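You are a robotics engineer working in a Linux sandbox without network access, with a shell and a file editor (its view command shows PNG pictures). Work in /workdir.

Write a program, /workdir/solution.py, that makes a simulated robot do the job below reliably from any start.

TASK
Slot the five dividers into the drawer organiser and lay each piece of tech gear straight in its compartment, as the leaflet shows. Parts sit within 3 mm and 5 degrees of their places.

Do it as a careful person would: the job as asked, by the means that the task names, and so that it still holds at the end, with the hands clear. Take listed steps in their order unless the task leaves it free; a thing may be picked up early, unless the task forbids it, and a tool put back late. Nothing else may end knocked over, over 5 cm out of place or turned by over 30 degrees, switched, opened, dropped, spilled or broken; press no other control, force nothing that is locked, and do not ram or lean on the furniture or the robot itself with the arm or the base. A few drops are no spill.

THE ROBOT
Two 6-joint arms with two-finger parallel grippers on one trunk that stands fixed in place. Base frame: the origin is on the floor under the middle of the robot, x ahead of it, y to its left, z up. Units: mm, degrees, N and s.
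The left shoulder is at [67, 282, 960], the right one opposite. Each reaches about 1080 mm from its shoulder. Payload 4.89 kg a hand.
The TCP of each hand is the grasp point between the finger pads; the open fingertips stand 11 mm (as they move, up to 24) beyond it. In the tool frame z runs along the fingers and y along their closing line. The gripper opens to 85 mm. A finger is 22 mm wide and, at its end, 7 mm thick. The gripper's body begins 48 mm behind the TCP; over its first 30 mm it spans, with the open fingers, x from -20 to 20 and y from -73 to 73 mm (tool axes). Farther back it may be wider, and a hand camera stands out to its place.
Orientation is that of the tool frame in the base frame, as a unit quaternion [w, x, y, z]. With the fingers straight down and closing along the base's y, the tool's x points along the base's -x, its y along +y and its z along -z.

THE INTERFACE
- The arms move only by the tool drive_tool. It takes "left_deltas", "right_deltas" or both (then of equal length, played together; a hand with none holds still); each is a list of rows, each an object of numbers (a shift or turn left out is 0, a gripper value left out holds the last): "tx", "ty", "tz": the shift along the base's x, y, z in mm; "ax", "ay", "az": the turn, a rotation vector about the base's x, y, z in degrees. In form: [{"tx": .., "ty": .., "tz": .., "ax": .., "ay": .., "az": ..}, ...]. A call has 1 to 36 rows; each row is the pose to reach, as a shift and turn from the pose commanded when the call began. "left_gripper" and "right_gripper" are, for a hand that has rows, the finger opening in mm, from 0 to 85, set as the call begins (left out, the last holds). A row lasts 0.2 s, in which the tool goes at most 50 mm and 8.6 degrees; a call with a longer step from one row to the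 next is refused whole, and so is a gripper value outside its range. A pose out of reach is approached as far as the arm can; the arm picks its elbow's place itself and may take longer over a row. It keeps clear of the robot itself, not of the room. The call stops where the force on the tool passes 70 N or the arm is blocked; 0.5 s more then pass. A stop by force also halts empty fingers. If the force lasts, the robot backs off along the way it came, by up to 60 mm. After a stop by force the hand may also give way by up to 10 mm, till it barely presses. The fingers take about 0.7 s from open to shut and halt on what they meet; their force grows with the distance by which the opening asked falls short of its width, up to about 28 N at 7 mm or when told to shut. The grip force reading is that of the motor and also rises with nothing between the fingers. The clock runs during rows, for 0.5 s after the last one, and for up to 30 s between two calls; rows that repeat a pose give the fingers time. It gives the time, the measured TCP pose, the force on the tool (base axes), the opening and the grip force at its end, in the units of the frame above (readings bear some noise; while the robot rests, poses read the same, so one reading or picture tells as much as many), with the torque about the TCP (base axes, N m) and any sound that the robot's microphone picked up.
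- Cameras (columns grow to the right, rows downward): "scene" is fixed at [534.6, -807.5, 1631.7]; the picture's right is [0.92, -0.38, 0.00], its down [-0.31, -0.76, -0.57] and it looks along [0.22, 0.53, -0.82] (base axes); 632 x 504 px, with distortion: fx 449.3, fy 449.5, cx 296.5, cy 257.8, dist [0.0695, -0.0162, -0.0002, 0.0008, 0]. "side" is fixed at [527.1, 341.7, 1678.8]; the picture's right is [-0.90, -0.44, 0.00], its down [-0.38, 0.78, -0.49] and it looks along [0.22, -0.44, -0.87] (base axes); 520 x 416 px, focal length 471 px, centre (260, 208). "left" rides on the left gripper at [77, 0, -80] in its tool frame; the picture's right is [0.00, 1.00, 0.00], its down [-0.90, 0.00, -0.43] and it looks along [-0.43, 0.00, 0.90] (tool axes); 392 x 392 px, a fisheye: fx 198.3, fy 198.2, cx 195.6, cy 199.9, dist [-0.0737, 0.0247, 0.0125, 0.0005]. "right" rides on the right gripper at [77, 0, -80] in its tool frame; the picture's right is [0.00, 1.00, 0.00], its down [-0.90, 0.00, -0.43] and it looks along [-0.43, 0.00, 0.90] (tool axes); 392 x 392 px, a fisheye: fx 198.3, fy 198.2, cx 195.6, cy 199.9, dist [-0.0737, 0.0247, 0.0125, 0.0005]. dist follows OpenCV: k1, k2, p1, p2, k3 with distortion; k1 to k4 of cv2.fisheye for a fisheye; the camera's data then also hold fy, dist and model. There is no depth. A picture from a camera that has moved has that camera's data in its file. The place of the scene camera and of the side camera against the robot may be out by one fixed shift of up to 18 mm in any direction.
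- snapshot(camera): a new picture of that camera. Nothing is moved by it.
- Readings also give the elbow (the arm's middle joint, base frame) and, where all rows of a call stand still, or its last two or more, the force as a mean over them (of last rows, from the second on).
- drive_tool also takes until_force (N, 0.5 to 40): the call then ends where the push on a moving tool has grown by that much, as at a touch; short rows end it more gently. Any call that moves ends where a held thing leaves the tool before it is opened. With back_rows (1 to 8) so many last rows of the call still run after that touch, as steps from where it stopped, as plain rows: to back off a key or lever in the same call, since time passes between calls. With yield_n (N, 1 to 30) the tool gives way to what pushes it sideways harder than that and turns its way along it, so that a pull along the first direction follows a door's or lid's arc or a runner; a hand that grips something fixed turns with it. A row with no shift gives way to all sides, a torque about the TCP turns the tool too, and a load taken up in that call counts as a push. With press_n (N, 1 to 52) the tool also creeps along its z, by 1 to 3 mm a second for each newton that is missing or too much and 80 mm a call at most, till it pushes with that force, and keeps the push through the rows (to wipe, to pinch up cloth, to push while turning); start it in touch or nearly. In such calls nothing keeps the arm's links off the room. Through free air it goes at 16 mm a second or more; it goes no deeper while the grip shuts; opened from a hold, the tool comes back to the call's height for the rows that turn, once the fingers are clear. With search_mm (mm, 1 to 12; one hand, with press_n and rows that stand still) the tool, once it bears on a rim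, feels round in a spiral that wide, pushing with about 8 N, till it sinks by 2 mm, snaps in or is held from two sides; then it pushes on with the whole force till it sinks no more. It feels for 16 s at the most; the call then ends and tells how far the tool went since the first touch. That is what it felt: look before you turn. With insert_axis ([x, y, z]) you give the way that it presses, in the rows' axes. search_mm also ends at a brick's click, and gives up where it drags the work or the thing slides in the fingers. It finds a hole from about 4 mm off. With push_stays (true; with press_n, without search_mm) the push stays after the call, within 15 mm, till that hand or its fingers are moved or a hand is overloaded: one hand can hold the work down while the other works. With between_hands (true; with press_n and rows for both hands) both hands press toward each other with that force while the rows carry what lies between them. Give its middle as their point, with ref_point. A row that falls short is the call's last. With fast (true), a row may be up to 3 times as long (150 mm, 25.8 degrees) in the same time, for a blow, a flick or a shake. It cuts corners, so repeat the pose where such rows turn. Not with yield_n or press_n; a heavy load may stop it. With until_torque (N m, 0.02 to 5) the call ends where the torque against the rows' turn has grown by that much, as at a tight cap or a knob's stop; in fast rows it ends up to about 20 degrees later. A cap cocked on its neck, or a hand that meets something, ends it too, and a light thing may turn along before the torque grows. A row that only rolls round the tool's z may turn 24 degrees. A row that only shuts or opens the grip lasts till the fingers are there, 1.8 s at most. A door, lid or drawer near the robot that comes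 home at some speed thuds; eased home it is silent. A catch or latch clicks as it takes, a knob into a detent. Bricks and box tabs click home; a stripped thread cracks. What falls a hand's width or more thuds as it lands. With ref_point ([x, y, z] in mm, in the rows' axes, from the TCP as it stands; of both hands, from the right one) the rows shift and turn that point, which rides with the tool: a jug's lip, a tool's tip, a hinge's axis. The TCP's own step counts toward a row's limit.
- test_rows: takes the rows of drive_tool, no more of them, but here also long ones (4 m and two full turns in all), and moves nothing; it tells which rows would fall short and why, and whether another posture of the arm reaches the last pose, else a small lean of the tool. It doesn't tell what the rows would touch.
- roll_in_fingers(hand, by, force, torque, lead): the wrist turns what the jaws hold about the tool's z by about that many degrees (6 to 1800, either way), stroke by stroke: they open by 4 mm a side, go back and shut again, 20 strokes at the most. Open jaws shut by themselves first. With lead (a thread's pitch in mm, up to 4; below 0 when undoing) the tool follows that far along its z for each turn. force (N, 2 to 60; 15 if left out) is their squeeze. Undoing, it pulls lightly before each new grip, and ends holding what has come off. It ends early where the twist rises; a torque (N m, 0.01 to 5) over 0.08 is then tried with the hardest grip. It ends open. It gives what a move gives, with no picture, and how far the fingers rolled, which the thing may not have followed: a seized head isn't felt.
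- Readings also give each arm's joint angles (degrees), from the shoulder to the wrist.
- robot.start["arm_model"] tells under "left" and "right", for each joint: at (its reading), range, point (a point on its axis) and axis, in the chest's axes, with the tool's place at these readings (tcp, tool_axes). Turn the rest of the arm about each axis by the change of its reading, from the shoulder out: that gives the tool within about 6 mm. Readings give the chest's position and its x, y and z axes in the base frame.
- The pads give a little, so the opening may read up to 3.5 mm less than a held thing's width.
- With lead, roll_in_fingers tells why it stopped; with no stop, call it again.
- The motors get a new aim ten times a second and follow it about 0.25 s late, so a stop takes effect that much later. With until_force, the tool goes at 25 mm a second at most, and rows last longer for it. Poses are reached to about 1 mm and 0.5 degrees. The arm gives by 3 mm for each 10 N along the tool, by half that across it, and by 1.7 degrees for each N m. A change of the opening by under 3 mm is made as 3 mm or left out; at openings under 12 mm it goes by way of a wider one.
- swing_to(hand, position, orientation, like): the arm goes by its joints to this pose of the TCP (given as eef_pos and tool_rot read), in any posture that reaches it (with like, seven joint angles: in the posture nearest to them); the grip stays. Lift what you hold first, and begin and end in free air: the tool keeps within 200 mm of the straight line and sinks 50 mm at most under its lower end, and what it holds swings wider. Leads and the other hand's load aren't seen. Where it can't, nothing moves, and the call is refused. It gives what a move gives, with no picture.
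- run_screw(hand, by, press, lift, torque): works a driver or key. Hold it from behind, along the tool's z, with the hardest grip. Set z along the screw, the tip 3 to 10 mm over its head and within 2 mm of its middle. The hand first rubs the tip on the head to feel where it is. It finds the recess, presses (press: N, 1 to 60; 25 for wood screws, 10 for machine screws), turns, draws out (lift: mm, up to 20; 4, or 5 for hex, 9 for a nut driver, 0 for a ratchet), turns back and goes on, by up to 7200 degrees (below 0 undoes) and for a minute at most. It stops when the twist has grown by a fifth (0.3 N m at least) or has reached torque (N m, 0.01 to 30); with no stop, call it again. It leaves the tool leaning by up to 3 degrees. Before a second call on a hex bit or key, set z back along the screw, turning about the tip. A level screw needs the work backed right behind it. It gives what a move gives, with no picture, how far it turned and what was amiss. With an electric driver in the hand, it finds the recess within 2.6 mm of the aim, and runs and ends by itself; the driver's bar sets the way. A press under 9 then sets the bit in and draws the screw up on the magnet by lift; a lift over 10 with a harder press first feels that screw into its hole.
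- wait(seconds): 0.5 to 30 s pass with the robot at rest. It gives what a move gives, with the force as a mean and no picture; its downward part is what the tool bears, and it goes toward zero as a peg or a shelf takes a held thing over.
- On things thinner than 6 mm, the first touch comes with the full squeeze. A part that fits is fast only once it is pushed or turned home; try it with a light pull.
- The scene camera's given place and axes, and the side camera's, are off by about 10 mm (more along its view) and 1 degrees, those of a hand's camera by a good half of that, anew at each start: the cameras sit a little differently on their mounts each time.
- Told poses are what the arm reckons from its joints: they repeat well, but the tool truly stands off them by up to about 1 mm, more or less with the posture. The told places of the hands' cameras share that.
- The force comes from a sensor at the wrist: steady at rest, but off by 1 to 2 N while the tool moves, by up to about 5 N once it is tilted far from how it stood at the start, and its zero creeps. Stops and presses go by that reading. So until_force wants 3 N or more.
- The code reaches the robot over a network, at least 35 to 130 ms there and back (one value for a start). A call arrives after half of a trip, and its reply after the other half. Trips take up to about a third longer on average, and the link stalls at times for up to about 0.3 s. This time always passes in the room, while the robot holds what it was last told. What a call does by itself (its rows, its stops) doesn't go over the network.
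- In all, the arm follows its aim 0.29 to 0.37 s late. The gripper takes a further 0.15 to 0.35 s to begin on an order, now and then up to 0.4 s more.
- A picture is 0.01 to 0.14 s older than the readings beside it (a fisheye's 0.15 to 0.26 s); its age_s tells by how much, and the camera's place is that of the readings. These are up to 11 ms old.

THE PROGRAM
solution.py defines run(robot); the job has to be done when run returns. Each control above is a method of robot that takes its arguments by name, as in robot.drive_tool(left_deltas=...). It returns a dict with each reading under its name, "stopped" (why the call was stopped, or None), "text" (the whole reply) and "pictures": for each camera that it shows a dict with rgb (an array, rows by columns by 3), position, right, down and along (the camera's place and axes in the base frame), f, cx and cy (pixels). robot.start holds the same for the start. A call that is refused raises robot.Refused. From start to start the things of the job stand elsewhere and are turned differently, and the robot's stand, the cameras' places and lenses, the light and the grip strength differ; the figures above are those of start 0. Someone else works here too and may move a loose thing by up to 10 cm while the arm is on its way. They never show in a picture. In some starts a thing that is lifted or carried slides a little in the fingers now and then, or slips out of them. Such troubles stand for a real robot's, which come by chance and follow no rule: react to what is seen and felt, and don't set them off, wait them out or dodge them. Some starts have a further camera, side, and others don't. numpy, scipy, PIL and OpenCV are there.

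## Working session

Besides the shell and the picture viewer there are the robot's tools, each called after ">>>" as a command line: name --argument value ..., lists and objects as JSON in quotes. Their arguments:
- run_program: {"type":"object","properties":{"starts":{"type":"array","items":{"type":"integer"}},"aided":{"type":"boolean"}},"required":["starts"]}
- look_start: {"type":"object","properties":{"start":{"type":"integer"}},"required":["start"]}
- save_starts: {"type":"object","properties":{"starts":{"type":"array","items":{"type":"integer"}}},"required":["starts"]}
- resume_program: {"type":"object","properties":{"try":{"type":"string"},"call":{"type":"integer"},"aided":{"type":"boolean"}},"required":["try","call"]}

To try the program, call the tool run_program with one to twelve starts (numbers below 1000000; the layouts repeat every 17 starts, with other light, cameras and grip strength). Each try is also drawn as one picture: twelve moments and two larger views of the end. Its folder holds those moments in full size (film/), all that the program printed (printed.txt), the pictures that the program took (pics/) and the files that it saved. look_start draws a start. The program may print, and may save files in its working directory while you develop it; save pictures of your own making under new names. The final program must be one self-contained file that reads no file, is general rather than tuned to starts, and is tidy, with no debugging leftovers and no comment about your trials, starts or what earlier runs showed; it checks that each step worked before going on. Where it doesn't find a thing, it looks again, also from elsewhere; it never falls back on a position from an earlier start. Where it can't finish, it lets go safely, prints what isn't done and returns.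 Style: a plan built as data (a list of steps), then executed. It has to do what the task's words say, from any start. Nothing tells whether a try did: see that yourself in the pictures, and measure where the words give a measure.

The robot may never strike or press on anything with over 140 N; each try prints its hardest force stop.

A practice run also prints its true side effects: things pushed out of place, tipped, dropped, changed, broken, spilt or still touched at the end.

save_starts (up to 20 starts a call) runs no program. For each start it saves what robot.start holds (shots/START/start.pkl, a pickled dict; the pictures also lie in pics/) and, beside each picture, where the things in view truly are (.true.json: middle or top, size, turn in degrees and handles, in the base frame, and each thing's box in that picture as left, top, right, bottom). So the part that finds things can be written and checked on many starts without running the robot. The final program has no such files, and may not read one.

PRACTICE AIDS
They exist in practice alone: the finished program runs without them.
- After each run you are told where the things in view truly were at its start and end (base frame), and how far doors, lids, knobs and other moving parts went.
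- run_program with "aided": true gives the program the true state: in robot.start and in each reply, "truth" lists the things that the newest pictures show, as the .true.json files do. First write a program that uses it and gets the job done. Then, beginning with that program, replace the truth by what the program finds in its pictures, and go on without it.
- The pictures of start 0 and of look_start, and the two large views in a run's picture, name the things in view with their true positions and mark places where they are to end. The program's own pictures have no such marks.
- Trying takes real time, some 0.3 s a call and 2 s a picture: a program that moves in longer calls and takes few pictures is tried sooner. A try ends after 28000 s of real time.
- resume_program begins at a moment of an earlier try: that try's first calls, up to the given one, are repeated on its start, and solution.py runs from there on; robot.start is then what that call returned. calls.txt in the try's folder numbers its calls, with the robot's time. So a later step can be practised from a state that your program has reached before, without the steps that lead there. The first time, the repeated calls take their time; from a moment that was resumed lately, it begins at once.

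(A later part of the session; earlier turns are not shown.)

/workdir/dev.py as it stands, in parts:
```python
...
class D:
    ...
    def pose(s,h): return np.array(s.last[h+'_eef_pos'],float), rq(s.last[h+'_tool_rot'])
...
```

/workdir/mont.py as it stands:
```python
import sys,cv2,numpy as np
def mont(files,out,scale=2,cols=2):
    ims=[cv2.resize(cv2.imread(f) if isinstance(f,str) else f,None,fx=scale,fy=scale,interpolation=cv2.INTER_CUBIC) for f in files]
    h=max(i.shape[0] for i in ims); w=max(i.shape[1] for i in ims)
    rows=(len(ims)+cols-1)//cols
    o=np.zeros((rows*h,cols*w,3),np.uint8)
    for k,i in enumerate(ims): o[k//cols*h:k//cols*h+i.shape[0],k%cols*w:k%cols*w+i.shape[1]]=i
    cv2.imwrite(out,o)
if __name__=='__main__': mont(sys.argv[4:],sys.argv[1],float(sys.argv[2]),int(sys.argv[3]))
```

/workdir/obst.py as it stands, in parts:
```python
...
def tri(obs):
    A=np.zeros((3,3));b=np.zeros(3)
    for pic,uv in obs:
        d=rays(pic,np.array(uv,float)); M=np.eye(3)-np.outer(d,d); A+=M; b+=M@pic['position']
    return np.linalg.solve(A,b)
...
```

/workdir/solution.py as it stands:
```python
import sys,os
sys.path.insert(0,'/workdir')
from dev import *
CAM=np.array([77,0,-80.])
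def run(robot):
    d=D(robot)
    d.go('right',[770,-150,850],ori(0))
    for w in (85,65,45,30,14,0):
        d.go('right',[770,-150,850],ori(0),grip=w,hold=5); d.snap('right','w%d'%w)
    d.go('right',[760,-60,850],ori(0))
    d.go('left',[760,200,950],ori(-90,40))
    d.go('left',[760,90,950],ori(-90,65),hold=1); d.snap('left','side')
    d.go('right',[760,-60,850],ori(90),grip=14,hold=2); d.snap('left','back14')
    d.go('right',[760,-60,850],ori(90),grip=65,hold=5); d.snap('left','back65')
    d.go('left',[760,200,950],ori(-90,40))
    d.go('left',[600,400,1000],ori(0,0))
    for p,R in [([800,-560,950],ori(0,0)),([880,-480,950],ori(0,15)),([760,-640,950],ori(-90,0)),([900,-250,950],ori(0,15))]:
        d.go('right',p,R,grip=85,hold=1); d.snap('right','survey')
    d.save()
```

View /workdir/v/a.png

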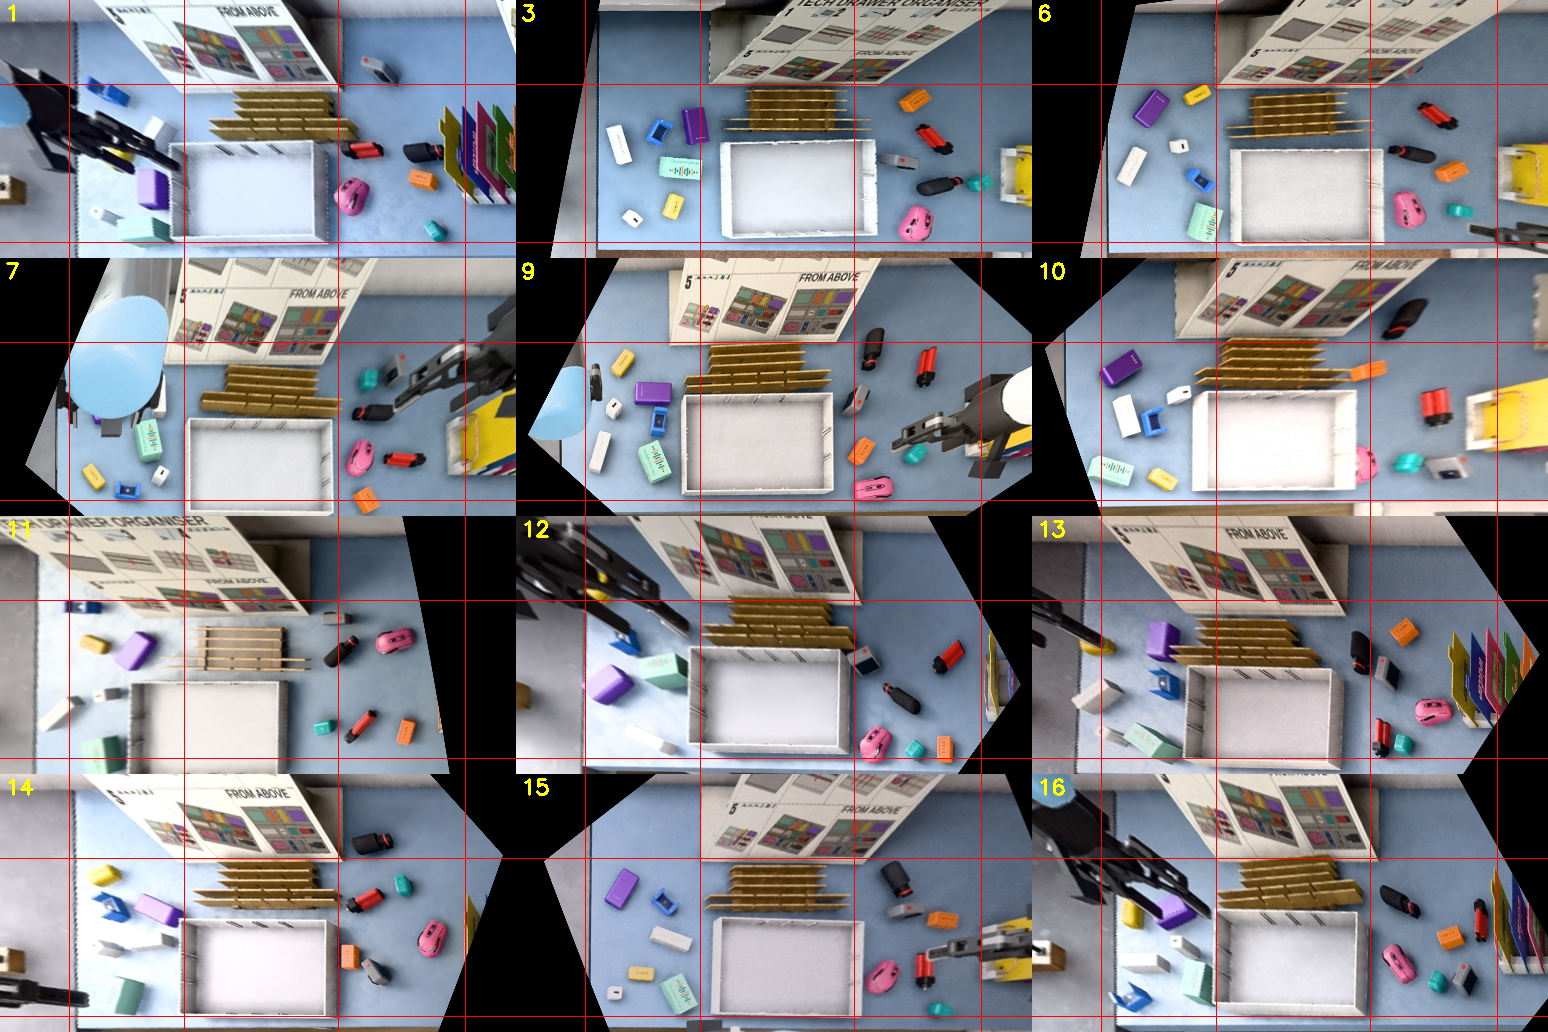

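```bash
cd /workdir
mkdir -p parts; cat > parts/a_geometry.py <<'EOF'
"""Slots five dividers into a drawer organiser and lays twelve pieces of gear in it.

Every thing is found by fitting the edges of its known shape to pictures from the hand
cameras, which are first calibrated on the organiser's rim. Units: mm, degrees, N.
"""
import itertools
from dataclasses import dataclass
from functools import lru_cache

import cv2
import numpy as np
from scipy.spatial import ConvexHull
from scipy.spatial.transform import Rotation

TABLE = 740.0
UP = np.array([0.0, 0.0, 1.0])


class Trouble(Exception):
    """A step can't be finished."""


# ---------------------------------------------------------------- frames and shapes

def turn(x=0.0, y=0.0, z=0.0):
    """The rotation matrix of a rotation vector in degrees."""
    return cv2.Rodrigues(np.radians(np.array([x, y, z], float)))[0]


def rotvec(matrix):
    return Rotation.from_matrix(matrix).as_rotvec(degrees=True)


def wrap(angle, period=360.0):
    return (angle + period / 2) % period - period / 2


def unit(vectors):
    return vectors / (np.linalg.norm(vectors, axis=-1, keepdims=True) + 1e-12)


class Frame:
    """A rigid pose. Calling it carries points from its own axes into the outer ones."""

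    def __init__(self, p=(0, 0, 0), R=np.eye(3)):
        self.p = np.array(p, float)
        self.R = R

    def __call__(self, points):
        return np.asarray(points, float) @ self.R.T + self.p

    def __matmul__(self, inner):
        return Frame(self(inner.p), self.R @ inner.R)

    def inverse(self):
        return Frame(-self.p @ self.R, self.R.T)

    def shifted(self, shift):
        return Frame(self.p + shift, self.R)

    def at_height(self, z):
        return Frame([*self.p[:2], z], self.R)

    @property
    def yaw(self):
        return np.degrees(np.arctan2(self.R[1, 0], self.R[0, 0]))


def flat(x, y, yaw=0.0, z=0.0):
    return Frame([x, y, z], turn(z=yaw))


def nudge(six):
    return Frame(six[:3], turn(*six[3:]))


class Solid:
    """A convex body with points along its edges."""

    def __init__(self, corners, spacing=3.0):
        self.corners = np.array(corners, float)
        hull = ConvexHull(self.corners)
        self.planes = np.unique(hull.equations.round(6), axis=0)
        points, tangents, faces, lengths = [], [], [], []
        for face, (triangle, neighbours) in enumerate(zip(hull.simplices, hull.neighbors)):
            for k, other in enumerate(neighbours):
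                pair = hull.equations[[face, other]]
                if other < face or pair[0, :3] @ pair[1, :3] > 0.99999:
                    continue
                a, b = self.corners[np.delete(triangle, k)]
                length = np.linalg.norm(b - a)
                count = int(np.ceil(length / spacing))
                points += [a + (b - a) * (i + 0.5) / count for i in range(count)]
                tangents += [(b - a) / length] * count
                faces += [pair] * count
                lengths += [length / count] * count
        self.points, self.tangents = np.array(points), np.array(tangents)
        self.faces, self.lengths = np.array(faces), np.array(lengths)
        self.sharp = (self.faces[:, 0, :3] * self.faces[:, 1, :3]).sum(1) < 0.3

    def depth(self, points):
        """Roughly the distance from the surface, negative inside."""
        return (points @ self.planes[:, :3].T + self.planes[:, 3]).max(-1)

    def span(self, eye, points, margin=0.0):
        """Where the rays from the eye (0) through the points (1) enter and leave the body."""
        height = self.planes[:, :3] @ eye + self.planes[:, 3] - margin
        rate = (points - eye) @ self.planes[:, :3].T
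        cut = -height / np.where(np.abs(rate) < 1e-9, 1e-9, rate)
        return np.where(rate <= -1e-9, cut, 0).max(-1), np.where(rate > -1e-9, cut, 9).min(-1)

    def hides(self, eye, points, margin=0.0):
        enter, leave = self.span(eye, points, margin)
        return (enter < leave) & (enter < 1)


def box(xs, ys, zs, spacing=3.0):
    return Solid(list(itertools.product(xs, ys, zs)), spacing)


def block(length, width, height, spacing=3.0):
    """A box that stands on its frame's origin."""
    return box((-length / 2, length / 2), (-width / 2, width / 2), (0, height), spacing)


def rounded(xs, ys, zs, radius):
    """A box with rounded edges."""
    low, high = np.transpose([xs, ys, zs])
    ways = unit(np.array([w for w in itertools.product((0, 1, 2), repeat=3) if 2 in w], float))
    return Solid([np.where(side, high - radius + radius * way, low + radius - radius * way)
                  for side in itertools.product((0, 1), repeat=3) for way in ways])


def lathe(profile, y, z):
    """A round body along x; the profile lists (x, radius)."""
    angles = np.radians(np.arange(0, 360, 15))
    return Solid([(x, y + r * np.cos(a), z + r * np.sin(a)) for x, r in profile for a in angles])


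@dataclass(eq=False)
class Shape:
    """Solids that move as one. A bright shape is lighter than all that lies round it."""
    solids: list
    bright: bool = False
    inner_edges: bool = False

    def edges(self, eye):
        """The edge points that show from the eye, their tangents, outward ways and lengths."""
        found = []
        for solid in self.solids:
            facing = solid.faces[:, :, :3] @ eye + solid.faces[:, :, 3] > 0
            keep = facing[:, 0] != facing[:, 1]
            if not self.bright:
                keep |= facing.all(1) & solid.sharp
            points = solid.points[keep]
            shows = np.ones(len(points), bool)
            for other in self.solids:
                if other is not solid:
                    enter, leave = other.span(eye, points, 0.2)
                    shows &= (enter > leave) | (self.inner_edges & (enter > 1))
            outward = solid.faces[keep][:, :, :3].sum(1)
            found.append(np.c_[points, solid.tangents[keep], outward, solid.lengths[keep]][shows])
        found = np.vstack(found)
        return found[:, :3], found[:, 3:6], found[:, 6:9], found[:, 9]


# ---------------------------------------------------------------- the hand's own shape

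DOWN = np.diag([-1.0, 1.0, -1.0])
CAMERA_IN_TOOL = Frame([77, 0, -80], np.array([[0, 1, 0], [-0.903, 0, -0.429], [-0.429, 0, 0.903]]).T)


def tool_axes(yaw, pitch=0.0, roll=0.0):
    """Fingers down, swung by pitch in the plane of the pads and by roll across it."""
    return turn(z=yaw) @ turn(x=roll) @ turn(y=-pitch) @ DOWN


def tip_length(opening):
    """How far the fingertips stand beyond the TCP."""
    return float(np.interp(opening, [0, 20, 40, 50, 60, 72, 85], [24.3, 24.1, 22.6, 21, 18.8, 15.5, 11]))


@lru_cache(maxsize=None)
def gripper_solids(opening):
    """Fingers, links, palm, wrist and the two housings at a whole-numbered opening."""
    inner, tip, knuckle = opening / 2, tip_length(opening), 63 + opening / 8.5
    finger = [(inner, tip), (inner + 7, tip), (inner + 10.5, tip - 7), (inner + 11, tip - 38), (inner, tip - 38)]
    links = [(inner, tip - 38), (inner + 25, tip - 40), (knuckle, -62), (knuckle, -90), (min(inner, 15), -90)]
    solids = [Solid([(x, side * y, z) for x in (-half, half) for y, z in outline], spacing)
              for side in (-1, 1) for outline, half, spacing in ((finger, 11, 2.5), (links, 19, 8))]
    return solids + [box((-20, 20), (-27, 27), (-90, -48), 8), box((-58, 38), (-36, 36), (-290, -83), 15),
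                     box((62, 101), (-16, 16), (-116, -82), 10)]


@lru_cache(maxsize=None)
def gripper_points(opening):
    return np.vstack([np.r_[solid.points, solid.corners] for solid in gripper_solids(opening)])


EOF
cat > parts/b_vision.py <<'EOF'
# ---------------------------------------------------------------- pictures and edge fitting

def lookup(image, pixels, mode=cv2.INTER_LINEAR):
    """The image's values at an array of (column, row) places."""
    places = np.asarray(pixels, np.float32).reshape(-1, 2)
    count = len(places)
    places = np.r_[places, np.zeros((1024 - count % 1024, 2), np.float32)].reshape(-1, 1024, 2)
    values = cv2.remap(image, places, None, mode, borderMode=cv2.BORDER_REPLICATE)
    return values.reshape(-1, *image.shape[2:])[:count].reshape(np.shape(pixels)[:-1] + image.shape[2:])


class View:
    """One picture from a hand's fisheye camera."""

    def __init__(self, picture, arm):
        self.rgb = picture["rgb"].astype(np.float32)
        self.focal = np.array([picture["f"], picture["fy"]])
        self.centre = np.array([picture["cx"], picture["cy"]])
        self.bend = np.r_[np.array(picture["dist"])[::-1], 1]
        axes = np.array([picture["right"], picture["down"], picture["along"]]).T
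        self.told = Frame(picture["position"], Rotation.from_matrix(axes).as_matrix())
        self.arm, self.tool, self.opening = arm, arm.pose, arm.opening

    @property
    def camera(self):
        return self.told @ self.arm.mount

    def project(self, points):
        """The pixels of points that are given in the camera's axes."""
        radius = np.hypot(points[..., 0], points[..., 1]) + 1e-9
        angle = np.arctan2(radius, points[..., 2])
        scale = angle * np.polyval(self.bend, np.minimum(angle, 1.4) ** 2) / radius
        return self.centre + self.focal * points[..., :2] * scale[..., None]

    def pixels(self, points):
        return self.project(self.camera.inverse()(points))

    def inside(self, pixels):
        limit = np.array(self.rgb.shape[1::-1]) - 5
        return ((pixels > 4) & (pixels < limit)).all(-1) & (np.linalg.norm(pixels - self.centre, axis=-1) < 200)

    def shows(self, points, screens=()):
        """Which points lie in the picture, behind neither the gripper nor a (solid, frame) of screens."""
        shown = self.inside(self.pixels(points))
        fingers = [(solid, self.tool) for solid in gripper_solids(round(self.opening))[:5]]
        for margin, bodies in ((2.5, fingers), (1.5, screens)):
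            for solid, frame in bodies:
                local = frame.inverse()
                shown &= ~solid.hides(local(self.camera.p), local(points), margin)
        return shown

    def edges(self, shape, in_camera, screens=()):
        """The shape's visible edge points, with their pixels, outward normals and lengths in pixels."""
        points, tangents, outward, lengths = shape.edges(in_camera.inverse().p)
        pixels = self.project(in_camera(points))
        along = self.project(in_camera(points + tangents)) - pixels
        normals = unit(along)[:, ::-1] * [1, -1]
        sides = ((self.project(in_camera(points + outward)) - pixels) * normals).sum(1)
        normals *= np.where(sides < 0, -1, 1)[:, None]
        keep = self.shows((self.camera @ in_camera)(points), screens)
        return points[keep], pixels[keep], normals[keep], (lengths * np.linalg.norm(along, axis=1))[keep]

    def slopes(self, blur):
        """The colours' slopes along columns and rows, after blurring."""
        smooth = cv2.GaussianBlur(self.rgb, (0, 0), blur)
        return [cv2.Sobel(smooth, cv2.CV_32F, *way, scale=blur / 8) for way in ((1, 0), (0, 1))]


def contrast(change, shape):
    """How much of an edge of this shape an outward change of colour is."""
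    return -change @ np.float32([0.9, 0.55, 0.25]) if shape.bright else np.linalg.norm(change, axis=-1)


def search(shape, views, guess, reach, step, yaws, screens=()):
    """The flat pose on a grid round the guess at which most of the shape's edges show."""
    xs, ys = (np.arange(-(r // step), r // step + 1) * step for r in np.broadcast_to(reach, 2))
    shifts = np.array([(x, y, 0) for x in xs for y in ys], float)
    scores = np.zeros((len(yaws), len(shifts)))
    for view in views:
        to_camera = view.camera.inverse()
        step_px = step * view.focal[0] / np.linalg.norm(to_camera(guess.p))
        slope_u, slope_v = view.slopes(max(0.8, 0.5 * step_px))
        for score, yaw in zip(scores, yaws):
            in_camera = to_camera @ guess @ flat(0, 0, yaw)
            points, _, normals, lengths = view.edges(shape, in_camera, screens)
            thin = slice(None, None, 1 + len(points) // 130)
            pixels = view.project(in_camera(points[thin]) + (shifts @ to_camera.R.T)[:, None])
            du, dv = lookup(slope_u, pixels), lookup(slope_v, pixels)
            nu, nv = np.float32(normals[thin].T[..., None])
            sharpness = contrast(du * nu + dv * nv, shape) - np.linalg.norm(du * nv - dv * nu, axis=-1)
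            shown = np.tanh(np.maximum(sharpness, 0) / 14) * view.inside(pixels)
            score += shown @ lengths[thin] / (lengths[thin].sum() + 20)
    row, column = np.unravel_index(scores.argmax(), scores.shape)
    return (guess @ flat(0, 0, yaws[row])).shifted(shifts[column])


def match_edges(view, shape, in_camera, reach, screens):
    """For each visible edge point, the sharpest edge of the picture within reach (pixels) of it."""
    points, pixels, normals, lengths = view.edges(shape, in_camera, screens)
    offsets = np.arange(-reach - 0.75, reach + 0.76, 0.25)
    sideways = np.array([-1.2, 0, 1.2])[:, None, None, None] * (normals[:, ::-1] * [1, -1])[:, None]
    places = pixels[:, None] + offsets[:, None] * normals[:, None] + sideways
    colours = lookup(view.rgb, places, cv2.INTER_CUBIC).mean(0)
    sharpness, offsets = contrast(colours[:, 4:] - colours[:, :-4], shape), offsets[2:-2]
    before, middle, after = sharpness[:, :-2], sharpness[:, 1:-1], sharpness[:, 2:]
    peaks = middle * (middle >= before) * (middle > after) * np.exp(-0.5 * (offsets[1:-1] / reach) ** 2)
    best = np.arange(len(points)), peaks.argmax(1)
    between = (before - after)[best] / np.minimum(2 * (before - 2 * middle + after)[best], -1e-6)
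    found = pixels + (offsets[1:-1][best[1]] + 0.25 * np.clip(between, -0.5, 0.5))[:, None] * normals
    trust = np.clip((middle[best] - 5) / 25, 0, 1) * (peaks[best] > 0)
    return points, found, normals, lengths, trust


def align(shape, views, in_cameras, spreads, reaches=(3, 2, 1.5, 1.5), screens=()):
    """Finds the numbers x for which the shape, at in_cameras(x), lies on the edges in the views.

    spreads tells how far each number may be from 0. Also gives the share of the visible
    outline that lies on an edge, and that outline's length in pixels.
    """
    x = np.zeros(len(spreads))
    prior = np.diag(1 / np.square(spreads, dtype=float))
    for reach in reaches:
        matches = [match_edges(view, shape, pose, reach, screens) for view, pose in zip(views, in_cameras(x))]
        lengths, trust = (np.concatenate([match[k] for match in matches]) for k in (3, 4))

        def misses(numbers):
            return np.concatenate([((view.project(pose(points)) - found) * normals).sum(1)
                                   for view, pose, (points, found, normals, _, _)
                                   in zip(views, in_cameras(numbers), matches)])

        miss = misses(x)
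        slopes = np.stack([(misses(x + change) - miss) * 100 for change in np.eye(len(x)) / 100], 1)
        left = miss
        for _ in range(6):
            weights = lengths * trust / (1 + (left / (0.3 * reach)) ** 2) ** 2
            step = -np.linalg.solve(slopes.T * weights @ slopes + prior, slopes.T * weights @ miss + prior @ x)
            left = miss + slopes @ step
        x += step
    on_edge = (np.abs(left) < 0.9) & (trust > 0.1)
    return x, lengths @ on_edge / (lengths.sum() + 1e-9), lengths.sum()


def settle(shape, views, guess, reaches=(3, 2, 1.5, 1.5), screens=()):
    """The flat pose near the guess that fits the views best, and the share of edges that it explains."""
    cameras = [view.camera.inverse() for view in views]
    x, share, length = align(shape, views, lambda x: [camera @ guess @ flat(*x) for camera in cameras],
                             (10, 10, 10), reaches, screens)
    return guess @ flat(*x), share * (length > 40)


EOF
cat > parts/d_arm.py <<'EOF'
# ---------------------------------------------------------------- moving an arm

def split(axes):
    """The yaw and the lean (a level rotation vector) of the tool's axes."""
    across = np.cross(-UP, axes[:, 2])
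    lean = unit(across) * np.degrees(np.arctan2(np.linalg.norm(across), -axes[2, 2]))
    return Frame(R=turn(*-lean) @ axes @ DOWN).yaw, lean


class Arm:
    """One arm with its gripper and camera."""

    def __init__(self, robot, name):
        self.robot, self.name = robot, name
        self.side = 1 if name == "left" else -1
        self.mount = Frame()
        self.read(robot.start)
        self.aim, self.asked = self.pose, self.opening
        model = robot.start["arm_model"][name]
        base, shoulder, _, elbow, wrist, bend, flange = np.array(model["point"])
        normal, hand = unit(np.array(model["axis"][1])), np.array(model["tool_axes"][2])
        links = np.diff([shoulder, elbow, wrist], axis=0)
        self.base = base + robot.start["chest position"]
        self.stretch = np.linalg.norm(np.cross(links, normal), axis=1).sum()
        self.sidestep = (bend - base) @ normal
        self.wrist_link = np.linalg.norm(np.cross(flange - bend, hand))
        self.hand_length = (model["tcp"] - bend) @ hand

    def read(self, reply):
        w, *xyz = reply[self.name + "_tool_rot"]
        self.pose = Frame(reply[self.name + "_eef_pos"], Rotation.from_quat([*xyz, w]).as_matrix())
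        self.opening = reply[self.name + "_gripper_width"]
        self.squeeze = reply[self.name + "_finger_force"]
        self.force = np.array(reply.get(self.name + "_mean force", reply[self.name + "_force"]))

    def posture(self, pose):
        """The heading of the arm, the length it has to spare, and the wrist's roll for a pose."""
        wrist = pose.p - self.hand_length * pose.R[:, 2] - self.base
        heading = np.arctan2(wrist[1], wrist[0]) - np.arcsin(self.sidestep / np.hypot(*wrist[:2]))
        normal = np.array([-np.sin(heading), np.cos(heading), 0])
        link = unit(np.cross(pose.R[:, 2], normal))
        spare = self.stretch - np.linalg.norm(wrist - self.wrist_link * link - self.sidestep * normal)
        return np.degrees(heading), spare, np.degrees(np.arccos(np.clip(-link @ pose.R[:, 0], -1, 1)))

    def reaches(self, *poses):
        return all(spare > 5 and roll < 166 for _, spare, roll in map(self.posture, poses))

    def line(self, start, goal, speed=1.0):
        """The poses of the rows from start to goal; the wrist rolls the way that its range allows."""
        (yaw0, lean0), (yaw1, lean1) = split(start.R), split(goal.R)
        heading0, heading1 = self.posture(start)[0], self.posture(goal)[0]
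        yaw0, yaw1 = heading0 + wrap(yaw0 - heading0), heading1 + wrap(yaw1 - heading1)
        swing = np.hypot(yaw1 - yaw0, np.linalg.norm(lean1 - lean0))
        count = int(np.ceil(max(np.linalg.norm(goal.p - start.p) / 40, swing / 7, 1e-3) / speed))
        return [Frame(start.p + f * (goal.p - start.p),
                      turn(*lean0 + f * (lean1 - lean0)) @ turn(z=yaw0 + f * (yaw1 - yaw0)) @ DOWN)
                for f in np.arange(1, count + 1) / count]

    def drive(self, poses, opening=None, **options):
        """Runs one call through the poses. Gives the reason if it stopped early."""
        rows = [dict(zip(("tx", "ty", "tz", "ax", "ay", "az"),
                         np.r_[pose.p - self.aim.p, rotvec(pose.R @ self.aim.R.T)].tolist())) for pose in poses]
        if opening is not None:
            options[self.name + "_gripper"] = self.asked = float(np.clip(opening, 0, 85))
        reply = self.robot.drive_tool(**{self.name + "_deltas": rows}, **options)
        self.read(reply)
        start, goal, stopped = self.aim, poses[-1], reply["stopped"]
        if stopped and "row's line" in stopped:
            way = unit(goal.p - start.p)
            self.aim = start.shifted(way * ((self.pose.p - start.p) @ way))
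        elif stopped or self.reaches(goal) is False and np.linalg.norm(self.pose.p - goal.p) > 3:
            self.aim = self.pose
        else:
            self.aim = goal
        return stopped

    def move(self, *goals, speed=1.0, opening=None, rest=2):
        """Goes through the goals in straight lines and comes to rest. Gives the reason of a stop."""
        poses = []
        for goal in goals:
            poses += self.line(poses[-1] if poses else self.aim, goal, speed)
        for first in range(0, len(poses), 22):
            last = first + 22 >= len(poses)
            stopped = self.drive(poses[first:first + 22] + poses[-1:] * (rest * last), opening)
            opening = None
            if stopped:
                return stopped
        return None

    def feel(self, goal, force):
        """Goes slowly towards the goal till the push has grown by force. Tells whether it stopped."""
        return bool(self.drive(self.line(self.aim, goal, 0.07)[:36], until_force=force))

    def set_fingers(self, opening):
        self.drive([self.aim] * 6, opening)

    def look(self):
        return View(self.robot.snapshot(camera=self.name)["pictures"][self.name], self)


EOF
cat > parts/c_things.py <<'EOF'
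# ---------------------------------------------------------------- the things of the job

FLOOR, RIM, DIVIDER_HEIGHT, DIVIDER_TOP = 4.0, 34.0, 28.0, 32.0
TRAY = Shape([block(240, 364, RIM, 5)], bright=True)
LEAFLET_LEAN = np.radians(35)
LEAFLET = Shape([Solid([(s * np.sin(LEAFLET_LEAN) + t, y, s * np.cos(LEAFLET_LEAN))
                        for s in (0, 297) for t in (0, 3) for y in (-210, 210)], 6)], bright=True)

EOF
cat > build.sh <<'EOF'
cat parts/[a-z]_*.py > core.py
EOF
sh build.sh; cat > t1.py <<'EOF'
from core import *
import pickle,time
class R: pass
r=R(); r.start=pickle.load(open('shots/2/start.pkl','rb'))
for n in ('left','right'):
    a=Arm(r,n); print(a.base,a.stretch,a.sidestep,a.wrist_link,a.hand_length,a.posture(a.pose),r.start[n+'_joint angles'])
S=pickle.load(open('runs/004_start2/shots.pkl','rb'))
V=[]
for s in S[:9]: a.read(s['read']); V.append(View(s['pic'],a))
t=time.time()
g=search(TRAY,V[:1],flat(730,-170,0,TABLE),(100,170),5,range(-14,15,2)); print(g.p,g.yaw,time.time()-t)
g,sh=settle(TRAY,V[:1],g,(6,3,2)); print(g.p,g.yaw,sh,time.time()-t)
for vs in (V,[V[i] for i in (0,2,3,6,7)]):
    x,sh,n=align(TRAY,vs,lambda x:[(v.told@nudge(x[:6])).inverse()@g@flat(*x[6:]) for v in vs],(8,8,8,1,1,1,20,20,5),(9,6,3,2,1.5,1.5)); print(x.round(2),(g@flat(*x[6:])).p,(g@flat(*x[6:])).yaw,sh,n,time.time()-t)
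EOF
python3 t1.py
```

```text
[ 60.  420.  959.9] 816.9978268338414 -134.01616843679685 100.0434373632838 241.99322999999998 (np.float64(-4.740912096052691), np.float64(239.48437219819039), np.float64(4.7409026581487)) [4.7, 10.4, 0.0, 90.1, 100.5, 90.0, 4.7]
[  60.  -420.   959.9] 817.0265792291327 133.9592545847467 100.08123750410812 242.08955 (np.float64(-7.143795212295008), np.float64(305.22401913995685), np.float64(7.0291896630579025)) [-7.1, 8.3, 0.0, 102.5, 110.9, 90.0, -7.1]
[ 725. -200.  740.] 0.0 0.6977994441986084
[ 726.75141212 -203.36939625  740.        ] 0.4254717972048134 0.7256566708901909 0.7051358222961426
[-0.89  0.92  2.57 -0.54  0.23 -0.53  4.92  0.73  0.54] [ 731.66721486 -202.59880685  740.        ] 0.9635979243386279 0.9944110655138723 6127.950700010097 0.831120491027832
[-0.76  1.27  2.56 -0.49  0.29 -0.78  4.85  0.66  0.77] [ 731.59698313 -202.6686823   740.        ] 1.1957467295344666 0.9891857092386862 3688.73935713264 0.9019124507904053
```

```bash
cd /workdir; cat > collect.py <<'EOF'
from core import *
import pickle
def run(robot):
    L,R=Arm(robot,'left'),Arm(robot,'right'); shots=[]; truth=robot.start['truth']
    def look(a,tag):
        r=robot.snapshot(camera=a.name)
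        shots.append(dict(hand=a.name,tag=tag,pic=r['pictures'][a.name],p=a.pose.p,R=a.pose.R,w=a.opening,truth=r['truth']))
        return View(r['pictures'][a.name],a)
    def go(a,*g):
        s=a.move(*g)
        if s: print('STOP',s)
    def within(a,p,yaw):
        p=np.array(p,float); back=unit((a.base-p)*[1,1,0])
        f=Frame(p,tool_axes(yaw))
        while a.posture(f)[1]<6: f=f.shifted(back*4)
        if a.posture(f)[2]>165: return None
        return f
    park=lambda a:Frame([480,a.side*480,1000],tool_axes(0))
    go(L,park(L)); go(R,Frame([760,-170,980],tool_axes(0)))
    v=look(R,'first')
    tray=search(TRAY,[v],flat(730,-170,0,TABLE),(100,170),5,range(-14,15,2)); tray,sh=settle(TRAY,[v],tray,(6,3,2))
    print(tray.p,tray.yaw,sh)
    c=tray.p
    for a in (R,L):
        spots=[(0,(110,-90,900)),(0,(20,100,900)),(90,(50,120,930)),(150,(-100,60,900)),(-90,(-40,-140,930)),(-150,(-40,-70,900))] if a is R else \
              [(0,(110,110,900)),(0,(0,0,900)),(90,(-40,20,930)),(-90,(40,50,930)),(-150,(-100,0,900)),(-150,(0,130,900))]
        for yaw,(dx,dy,z) in spots:
            go(a,within(a,[c[0]+dx,c[1]+dy,z],yaw)); look(a,'cal')
        if a is R:
            for dx,dy,z,yaw in [(200,0,900,0),(170,-100,870,0),(130,0,930,-160)]:
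                go(a,within(a,[c[0]+dx,c[1]+dy,z],yaw)); look(a,'rack')
        for x,dy,yaw in [(760,420,-90),(880,400,-90),(820,330,0)]:
            go(a,within(a,[x,c[1]+a.side*dy,950],-yaw*a.side)); look(a,'survey')
        for t in truth:
            if 'divider' in t['name'] or 'organiser' in t['name'] or np.sign(t['centre'][1]-c[1])!=a.side: continue
            p=np.array(t['centre']); yaw=wrap(t['yaw'],180)
            if p[0]>880: yaw=wrap(yaw+180)
            for yw,off in ((yaw,77),(yaw,0)):
                f=within(a,np.r_[p[:2],0]+turn(z=yw)@[off,0,0]+[0,0,850],yw)
                if f is None: f=within(a,np.r_[p[:2],0]+turn(z=yw)@[off,0,0]+[0,0,850],150)
                if f.p[1]<c[1]-440: f=f.at_height(885)
                hi=within(a,np.r_[f.p[:2],900],split(f.R)[0])
                if off: go(a,within(a,np.r_[a.aim.p[:2],900],split(a.aim.R)[0]) or a.aim,hi or f,f)
                else: go(a,f)
                look(a,t['name'])
        go(a,within(a,np.r_[a.aim.p[:2],930],split(a.aim.R)[0]) or a.aim,park(a))
    pickle.dump(shots,open('shots.pkl','wb'))
EOF
cat > solution.py <<'EOF'
import sys
sys.path.insert(0,'/workdir')
from collect import run
EOF
```

```text
(no output)
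```

>>> run_program --starts '[0,1,10,12]' --aided true

```text
start 0: the program crashed; ended at 37 s after 20 calls; force stops 0; side effects: none; picture: runs/007_start0/film.png
truly, at the start (base frame, mm): drawer organiser middle [729.0, -209.0, 757.0], turned -91.0 degrees; long divider middle [890.0, -210.0, 758.0], turned -90.0 degrees; long divider middle [914.0, -210.0, 758.0], turned -90.0 degrees; short divider middle [938.0, -210.0, 758.0], turned -90.0 degrees; short divider middle [962.0, -210.0, 758.0], turned -90.0 degrees; short divider middle [986.0, -210.0, 758.0], turned -90.0 degrees; pink travel mouse middle [749.0, -468.0, 755.0], turned 4.0 degrees; green clip microphone carton middle [760.0, 78.0, 757.0], turned -46.0 degrees; purple power bank middle [744.0, 203.0, 752.0], turned -162.0 degrees; mini shotgun microphone middle [932.0, -468.0, 757.0], turned 94.0 degrees; white watch strap carton middle [645.0, 199.0, 752.0], turned -70.0 degrees; folded red tripod middle [1032.0, -502.0, 753.0], turned -104.0 degrees; blue phone clamp middle [883.0, 87.0, 756.0], turned 15.0 degrees; orange battery case middle [759.0, -686.0, 750.0], turned -71.0 degrees; grey action camera middle [862.0, -471.0, 761.0], turned 38.0 degrees; yellow card safe middle [991.0, 112.0, 750.0], turned -132.0 degrees
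truly, at the end (base frame, mm): drawer organiser middle [729.0, -209.0, 757.0], turned -91.0 degrees; long divider middle [890.0, -210.0, 758.0], turned -90.0 degrees; long divider middle [914.0, -210.0, 758.0], turned -90.0 degrees; short divider middle [938.0, -210.0, 758.0], turned -90.0 degrees; short divider middle [962.0, -210.0, 758.0], turned -90.0 degrees; short divider middle [986.0, -210.0, 758.0], turned -90.0 degrees; pink travel mouse middle [749.0, -468.0, 755.0], turned 4.0 degrees; green clip microphone carton middle [760.0, 78.0, 757.0], turned -46.0 degrees; purple power bank middle [744.0, 203.0, 752.0], turned -162.0 degrees; mini shotgun microphone middle [932.0, -468.0, 757.0], turned 94.0 degrees; white watch strap carton middle [645.0, 199.0, 752.0], turned -70.0 degrees; folded red tripod middle [1032.0, -502.0, 753.0], turned -104.0 degrees; blue phone clamp middle [883.0, 87.0, 756.0], turned 15.0 degrees; orange battery case middle [759.0, -686.0, 750.0], turned -71.0 degrees; grey action camera middle [862.0, -471.0, 761.0], turned 38.0 degrees; yellow card safe middle [991.0, 112.0, 750.0], turned -132.0 degrees
[ 727.23676546 -208.56300725  740.        ] -0.8981065489513339 0.672139116743675
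Traceback (most recent call last):
  File "/workdir/collect.py", line 31, in run
    go(a,within(a,[c[0]+dx,c[1]+dy,z],yaw)); look(a,'rack')
    ~~^^^^^^^^^^^^^^^^^^^^^^^^^^^^^^^^^^^^^
  File "/workdir/collect.py", line 10, in go
    s=a.move(*g)
  File "/workdir/core.py", line 438, in move
    poses += self.line(poses[-1] if poses else self.aim, goal, speed)
             ~~~~~~~~~^^^^^^^^^^^^^^^^^^^^^^^^^^^^^^^^^^^^^^^^^^^^^^^
  File "/workdir/core.py", line 407, in line
    (yaw0, lean0), (yaw1, lean1) = split(start.R), split(goal.R)
                                                         ^^^^^^
AttributeError: 'NoneType' object has no attribute 'R'

start 1: the program crashed; ended at 37 s after 20 calls; force stops 0; side effects: none; picture: runs/007_start1/film.png
truly, at the start (base frame, mm): drawer organiser middle [725.0, -197.0, 757.0], turned -89.0 degrees; long divider middle [878.0, -286.0, 758.0], turned -91.0 degrees; long divider middle [902.0, -286.0, 758.0], turned -91.0 degrees; short divider middle [926.0, -287.0, 758.0], turned -91.0 degrees; short divider middle [950.0, -287.0, 758.0], turned -91.0 degrees; short divider middle [974.0, -287.0, 758.0], turned -91.0 degrees; pink travel mouse middle [724.0, -450.0, 755.0], turned -23.0 degrees; green clip microphone carton middle [631.0, 73.0, 757.0], turned -85.0 degrees; purple power bank middle [743.0, 62.0, 752.0], turned -179.0 degrees; mini shotgun microphone middle [829.0, -647.0, 757.0], turned 97.0 degrees; white watch strap carton middle [875.0, 53.0, 752.0], turned -32.0 degrees; folded red tripod middle [841.0, -478.0, 753.0], turned 95.0 degrees; blue phone clamp middle [992.0, 171.0, 756.0], turned -110.0 degrees; orange battery case middle [763.0, -635.0, 750.0], turned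 76.0 degrees; grey action camera middle [1030.0, -535.0, 761.0], turned -107.0 degrees; yellow card safe middle [827.0, 152.0, 750.0], turned 148.0 degrees
truly, at the end (base frame, mm): drawer organiser middle [725.0, -197.0, 757.0], turned -89.0 degrees; long divider middle [878.0, -286.0, 758.0], turned -91.0 degrees; long divider middle [902.0, -286.0, 758.0], turned -91.0 degrees; short divider middle [926.0, -287.0, 758.0], turned -91.0 degrees; short divider middle [950.0, -287.0, 758.0], turned -91.0 degrees; short divider middle [974.0, -287.0, 758.0], turned -91.0 degrees; pink travel mouse middle [724.0, -450.0, 755.0], turned -23.0 degrees; green clip microphone carton middle [631.0, 73.0, 757.0], turned -85.0 degrees; purple power bank middle [743.0, 62.0, 752.0], turned -179.0 degrees; mini shotgun microphone middle [829.0, -647.0, 757.0], turned 97.0 degrees; white watch strap carton middle [875.0, 53.0, 752.0], turned -32.0 degrees; folded red tripod middle [841.0, -478.0, 753.0], turned 95.0 degrees; blue phone clamp middle [992.0, 171.0, 756.0], turned -110.0 degrees; orange battery case middle [763.0, -635.0, 750.0], turned 76.0 degrees; grey action camera middle [1030.0, -535.0, 761.0], turned -107.0 degrees; yellow card safe middle [827.0, 152.0, 750.0], turned 148.0 degrees
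[ 721.65444    -181.09323119  740.        ] 0.9148955466891912 0.5209925787124634
Traceback (most recent call last):
  File "/workdir/collect.py", line 31, in run
    go(a,within(a,[c[0]+dx,c[1]+dy,z],yaw)); look(a,'rack')
    ~~^^^^^^^^^^^^^^^^^^^^^^^^^^^^^^^^^^^^^
  File "/workdir/collect.py", line 10, in go
    s=a.move(*g)
  File "/workdir/core.py", line 438, in move
    poses += self.line(poses[-1] if poses else self.aim, goal, speed)
             ~~~~~~~~~^^^^^^^^^^^^^^^^^^^^^^^^^^^^^^^^^^^^^^^^^^^^^^^
  File "/workdir/core.py", line 407, in line
    (yaw0, lean0), (yaw1, lean1) = split(start.R), split(goal.R)
                                                         ^^^^^^
AttributeError: 'NoneType' object has no attribute 'R'

start 10: the program crashed; ended at 37 s after 20 calls; force stops 0; side effects: none; picture: runs/007_start10/film.png
truly, at the start (base frame, mm): drawer organiser middle [730.0, -125.0, 757.0], turned -90.0 degrees; long divider middle [879.0, -122.0, 758.0], turned -92.0 degrees; long divider middle [903.0, -122.0, 758.0], turned -92.0 degrees; short divider middle [927.0, -123.0, 758.0], turned -92.0 degrees; short divider middle [951.0, -124.0, 758.0], turned -92.0 degrees; short divider middle [975.0, -124.0, 758.0], turned -92.0 degrees; pink travel mouse middle [671.0, -356.0, 755.0], turned -5.0 degrees; green clip microphone carton middle [662.0, 281.0, 757.0], turned 72.0 degrees; purple power bank middle [921.0, 249.0, 752.0], turned -58.0 degrees; mini shotgun microphone middle [1028.0, -455.0, 757.0], turned -32.0 degrees; white watch strap carton middle [801.0, 235.0, 752.0], turned 16.0 degrees; folded red tripod middle [811.0, -546.0, 753.0], turned -172.0 degrees; blue phone clamp middle [784.0, 169.0,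 756.0], turned 12.0 degrees; orange battery case middle [906.0, -376.0, 750.0], turned 103.0 degrees; grey action camera middle [660.0, -556.0, 761.0], turned -149.0 degrees; yellow card safe middle [642.0, 143.0, 750.0], turned -122.0 degrees
truly, at the end (base frame, mm): drawer organiser middle [730.0, -125.0, 757.0], turned -90.0 degrees; long divider middle [879.0, -122.0, 758.0], turned -92.0 degrees; long divider middle [903.0, -122.0, 758.0], turned -92.0 degrees; short divider middle [927.0, -123.0, 758.0], turned -92.0 degrees; short divider middle [951.0, -124.0, 758.0], turned -92.0 degrees; short divider middle [975.0, -124.0, 758.0], turned -92.0 degrees; pink travel mouse middle [671.0, -356.0, 755.0], turned -5.0 degrees; green clip microphone carton middle [662.0, 281.0, 757.0], turned 72.0 degrees; purple power bank middle [921.0, 249.0, 752.0], turned -58.0 degrees; mini shotgun microphone middle [1028.0, -455.0, 757.0], turned -32.0 degrees; white watch strap carton middle [801.0, 235.0, 752.0], turned 16.0 degrees; folded red tripod middle [811.0, -546.0, 753.0], turned -172.0 degrees; blue phone clamp middle [784.0, 169.0, 756.0], turned 12.0 degrees; orange battery case middle [906.0, -376.0, 750.0], turned 103.0 degrees; grey action camera middle [660.0, -556.0, 761.0], turned -149.0 degrees; yellow card safe middle [642.0, 143.0, 750.0], turned -122.0 degrees
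[ 733.12540214 -121.98709236  740.        ] -0.2259525886139192 0.9602859854766016
Traceback (most recent call last):
  File "/workdir/collect.py", line 31, in run
    go(a,within(a,[c[0]+dx,c[1]+dy,z],yaw)); look(a,'rack')
    ~~^^^^^^^^^^^^^^^^^^^^^^^^^^^^^^^^^^^^^
  File "/workdir/collect.py", line 10, in go
    s=a.move(*g)
  File "/workdir/core.py", line 438, in move
    poses += self.line(poses[-1] if poses else self.aim, goal, speed)
             ~~~~~~~~~^^^^^^^^^^^^^^^^^^^^^^^^^^^^^^^^^^^^^^^^^^^^^^^
  File "/workdir/core.py", line 407, in line
    (yaw0, lean0), (yaw1, lean1) = split(start.R), split(goal.R)
                                                         ^^^^^^
AttributeError: 'NoneType' object has no attribute 'R'

start 12: the program ran to its end; ended at 168 s after 95 calls; force stops 0; side effects: none; picture: runs/007_start12/film.png
truly, at the start (base frame, mm): drawer organiser middle [736.0, -210.0, 757.0], turned -90.0 degrees; long divider middle [887.0, -232.0, 758.0], turned -90.0 degrees; long divider middle [911.0, -232.0, 758.0], turned -90.0 degrees; short divider middle [935.0, -232.0, 758.0], turned -90.0 degrees; short divider middle [959.0, -232.0, 758.0], turned -90.0 degrees; short divider middle [983.0, -232.0, 758.0], turned -90.0 degrees; pink travel mouse middle [636.0, -464.0, 755.0], turned -26.0 degrees; green clip microphone carton middle [806.0, 44.0, 757.0], turned 102.0 degrees; purple power bank middle [774.0, 198.0, 752.0], turned -51.0 degrees; mini shotgun microphone middle [750.0, -533.0, 757.0], turned -124.0 degrees; white watch strap carton middle [638.0, 91.0, 752.0], turned -116.0 degrees; folded red tripod middle [859.0, -646.0, 753.0], turned 136.0 degrees; blue phone clamp middle [891.0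, 161.0, 756.0], turned -163.0 degrees; orange battery case middle [627.0, -641.0, 750.0], turned 0.0 degrees; grey action camera middle [840.0, -442.0, 761.0], turned 117.0 degrees; yellow card safe middle [1019.0, 220.0, 750.0], turned -32.0 degrees
truly, at the end (base frame, mm): drawer organiser middle [736.0, -210.0, 757.0], turned -90.0 degrees; long divider middle [887.0, -232.0, 758.0], turned -90.0 degrees; long divider middle [911.0, -232.0, 758.0], turned -90.0 degrees; short divider middle [935.0, -232.0, 758.0], turned -90.0 degrees; short divider middle [959.0, -232.0, 758.0], turned -90.0 degrees; short divider middle [983.0, -232.0, 758.0], turned -90.0 degrees; pink travel mouse middle [636.0, -464.0, 755.0], turned -26.0 degrees; green clip microphone carton middle [806.0, 44.0, 757.0], turned 102.0 degrees; purple power bank middle [774.0, 198.0, 752.0], turned -51.0 degrees; mini shotgun microphone middle [750.0, -533.0, 757.0], turned -124.0 degrees; white watch strap carton middle [638.0, 91.0, 752.0], turned -116.0 degrees; folded red tripod middle [859.0, -646.0, 753.0], turned 136.0 degrees; blue phone clamp middle [891.0, 161.0, 756.0], turned -163.0 degrees; orange battery case middle [627.0, -641.0, 750.0], turned 0.0 degrees; grey action camera middle [840.0, -442.0, 761.0], turned 117.0 degrees; yellow card safe middle [1019.0, 220.0, 750.0], turned -32.0 degrees
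[ 693.66373105 -221.65214861  740.        ] 0.0022691993495397695 0.6870588269735117
```

```bash
cd /workdir
python3 mont.py v/a.png 1.3 3 runs/007_start{0,1,12}/pics/003_right.png 2>/dev/null || ls runs/007_start1/pics | head -12
```

```text
000_left.json
000_left.png
000_right.json
000_right.png
000_scene.json
000_scene.png
000_side.json
000_side.png
004_right.json
004_right.png
006_right.json
006_right.png
```

View /workdir/v/a.png

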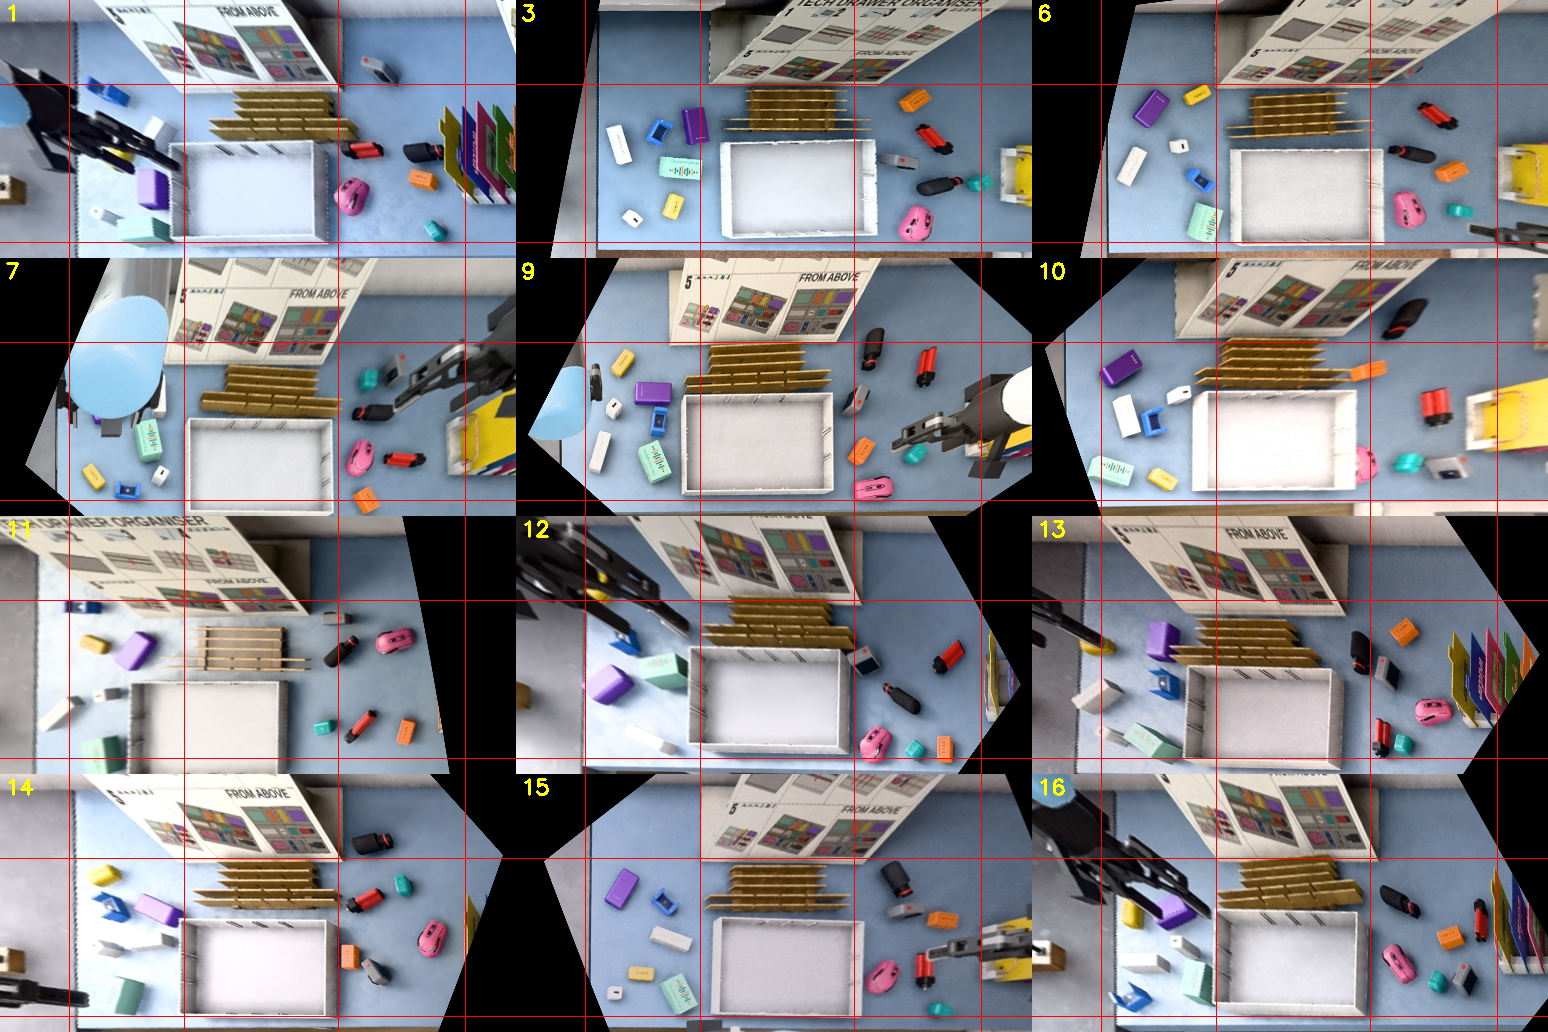

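```bash
cd /workdir; python3 mont.py v/a.png 1.3 3 runs/007_start{0,1,12}/pics/004_right.png
```

```text
[ WARN:0@0.006] global loadsave.cpp:275 findDecoder imread_('runs/007_start0/pics/004_right.png'): can't open/read file: check file path/integrity
Traceback (most recent call last):
  File "/workdir/mont.py", line 9, in <module>
    if __name__=='__main__': mont(sys.argv[4:],sys.argv[1],float(sys.argv[2]),int(sys.argv[3]))
                             ~~~~^^^^^^^^^^^^^^^^^^^^^^^^^^^^^^^^^^^^^^^^^^^^^^^^^^^^^^^^^^^^^^
  File "/workdir/mont.py", line 3, in mont
    ims=[cv2.resize(cv2.imread(f) if isinstance(f,str) else f,None,fx=scale,fy=scale,interpolation=cv2.INTER_CUBIC) for f in files]
         ~~~~~~~~~~^^^^^^^^^^^^^^^^^^^^^^^^^^^^^^^^^^^^^^^^^^^^^^^^^^^^^^^^^^^^^^^^^^^^^^^^^^^^^^^^^^^^^^^^^^^^^^^^
cv2.error: OpenCV(4.12.0) /io/opencv/modules/imgproc/src/resize.cpp:4208: error: (-215:Assertion failed) !ssize.empty() in function 'resize'
```

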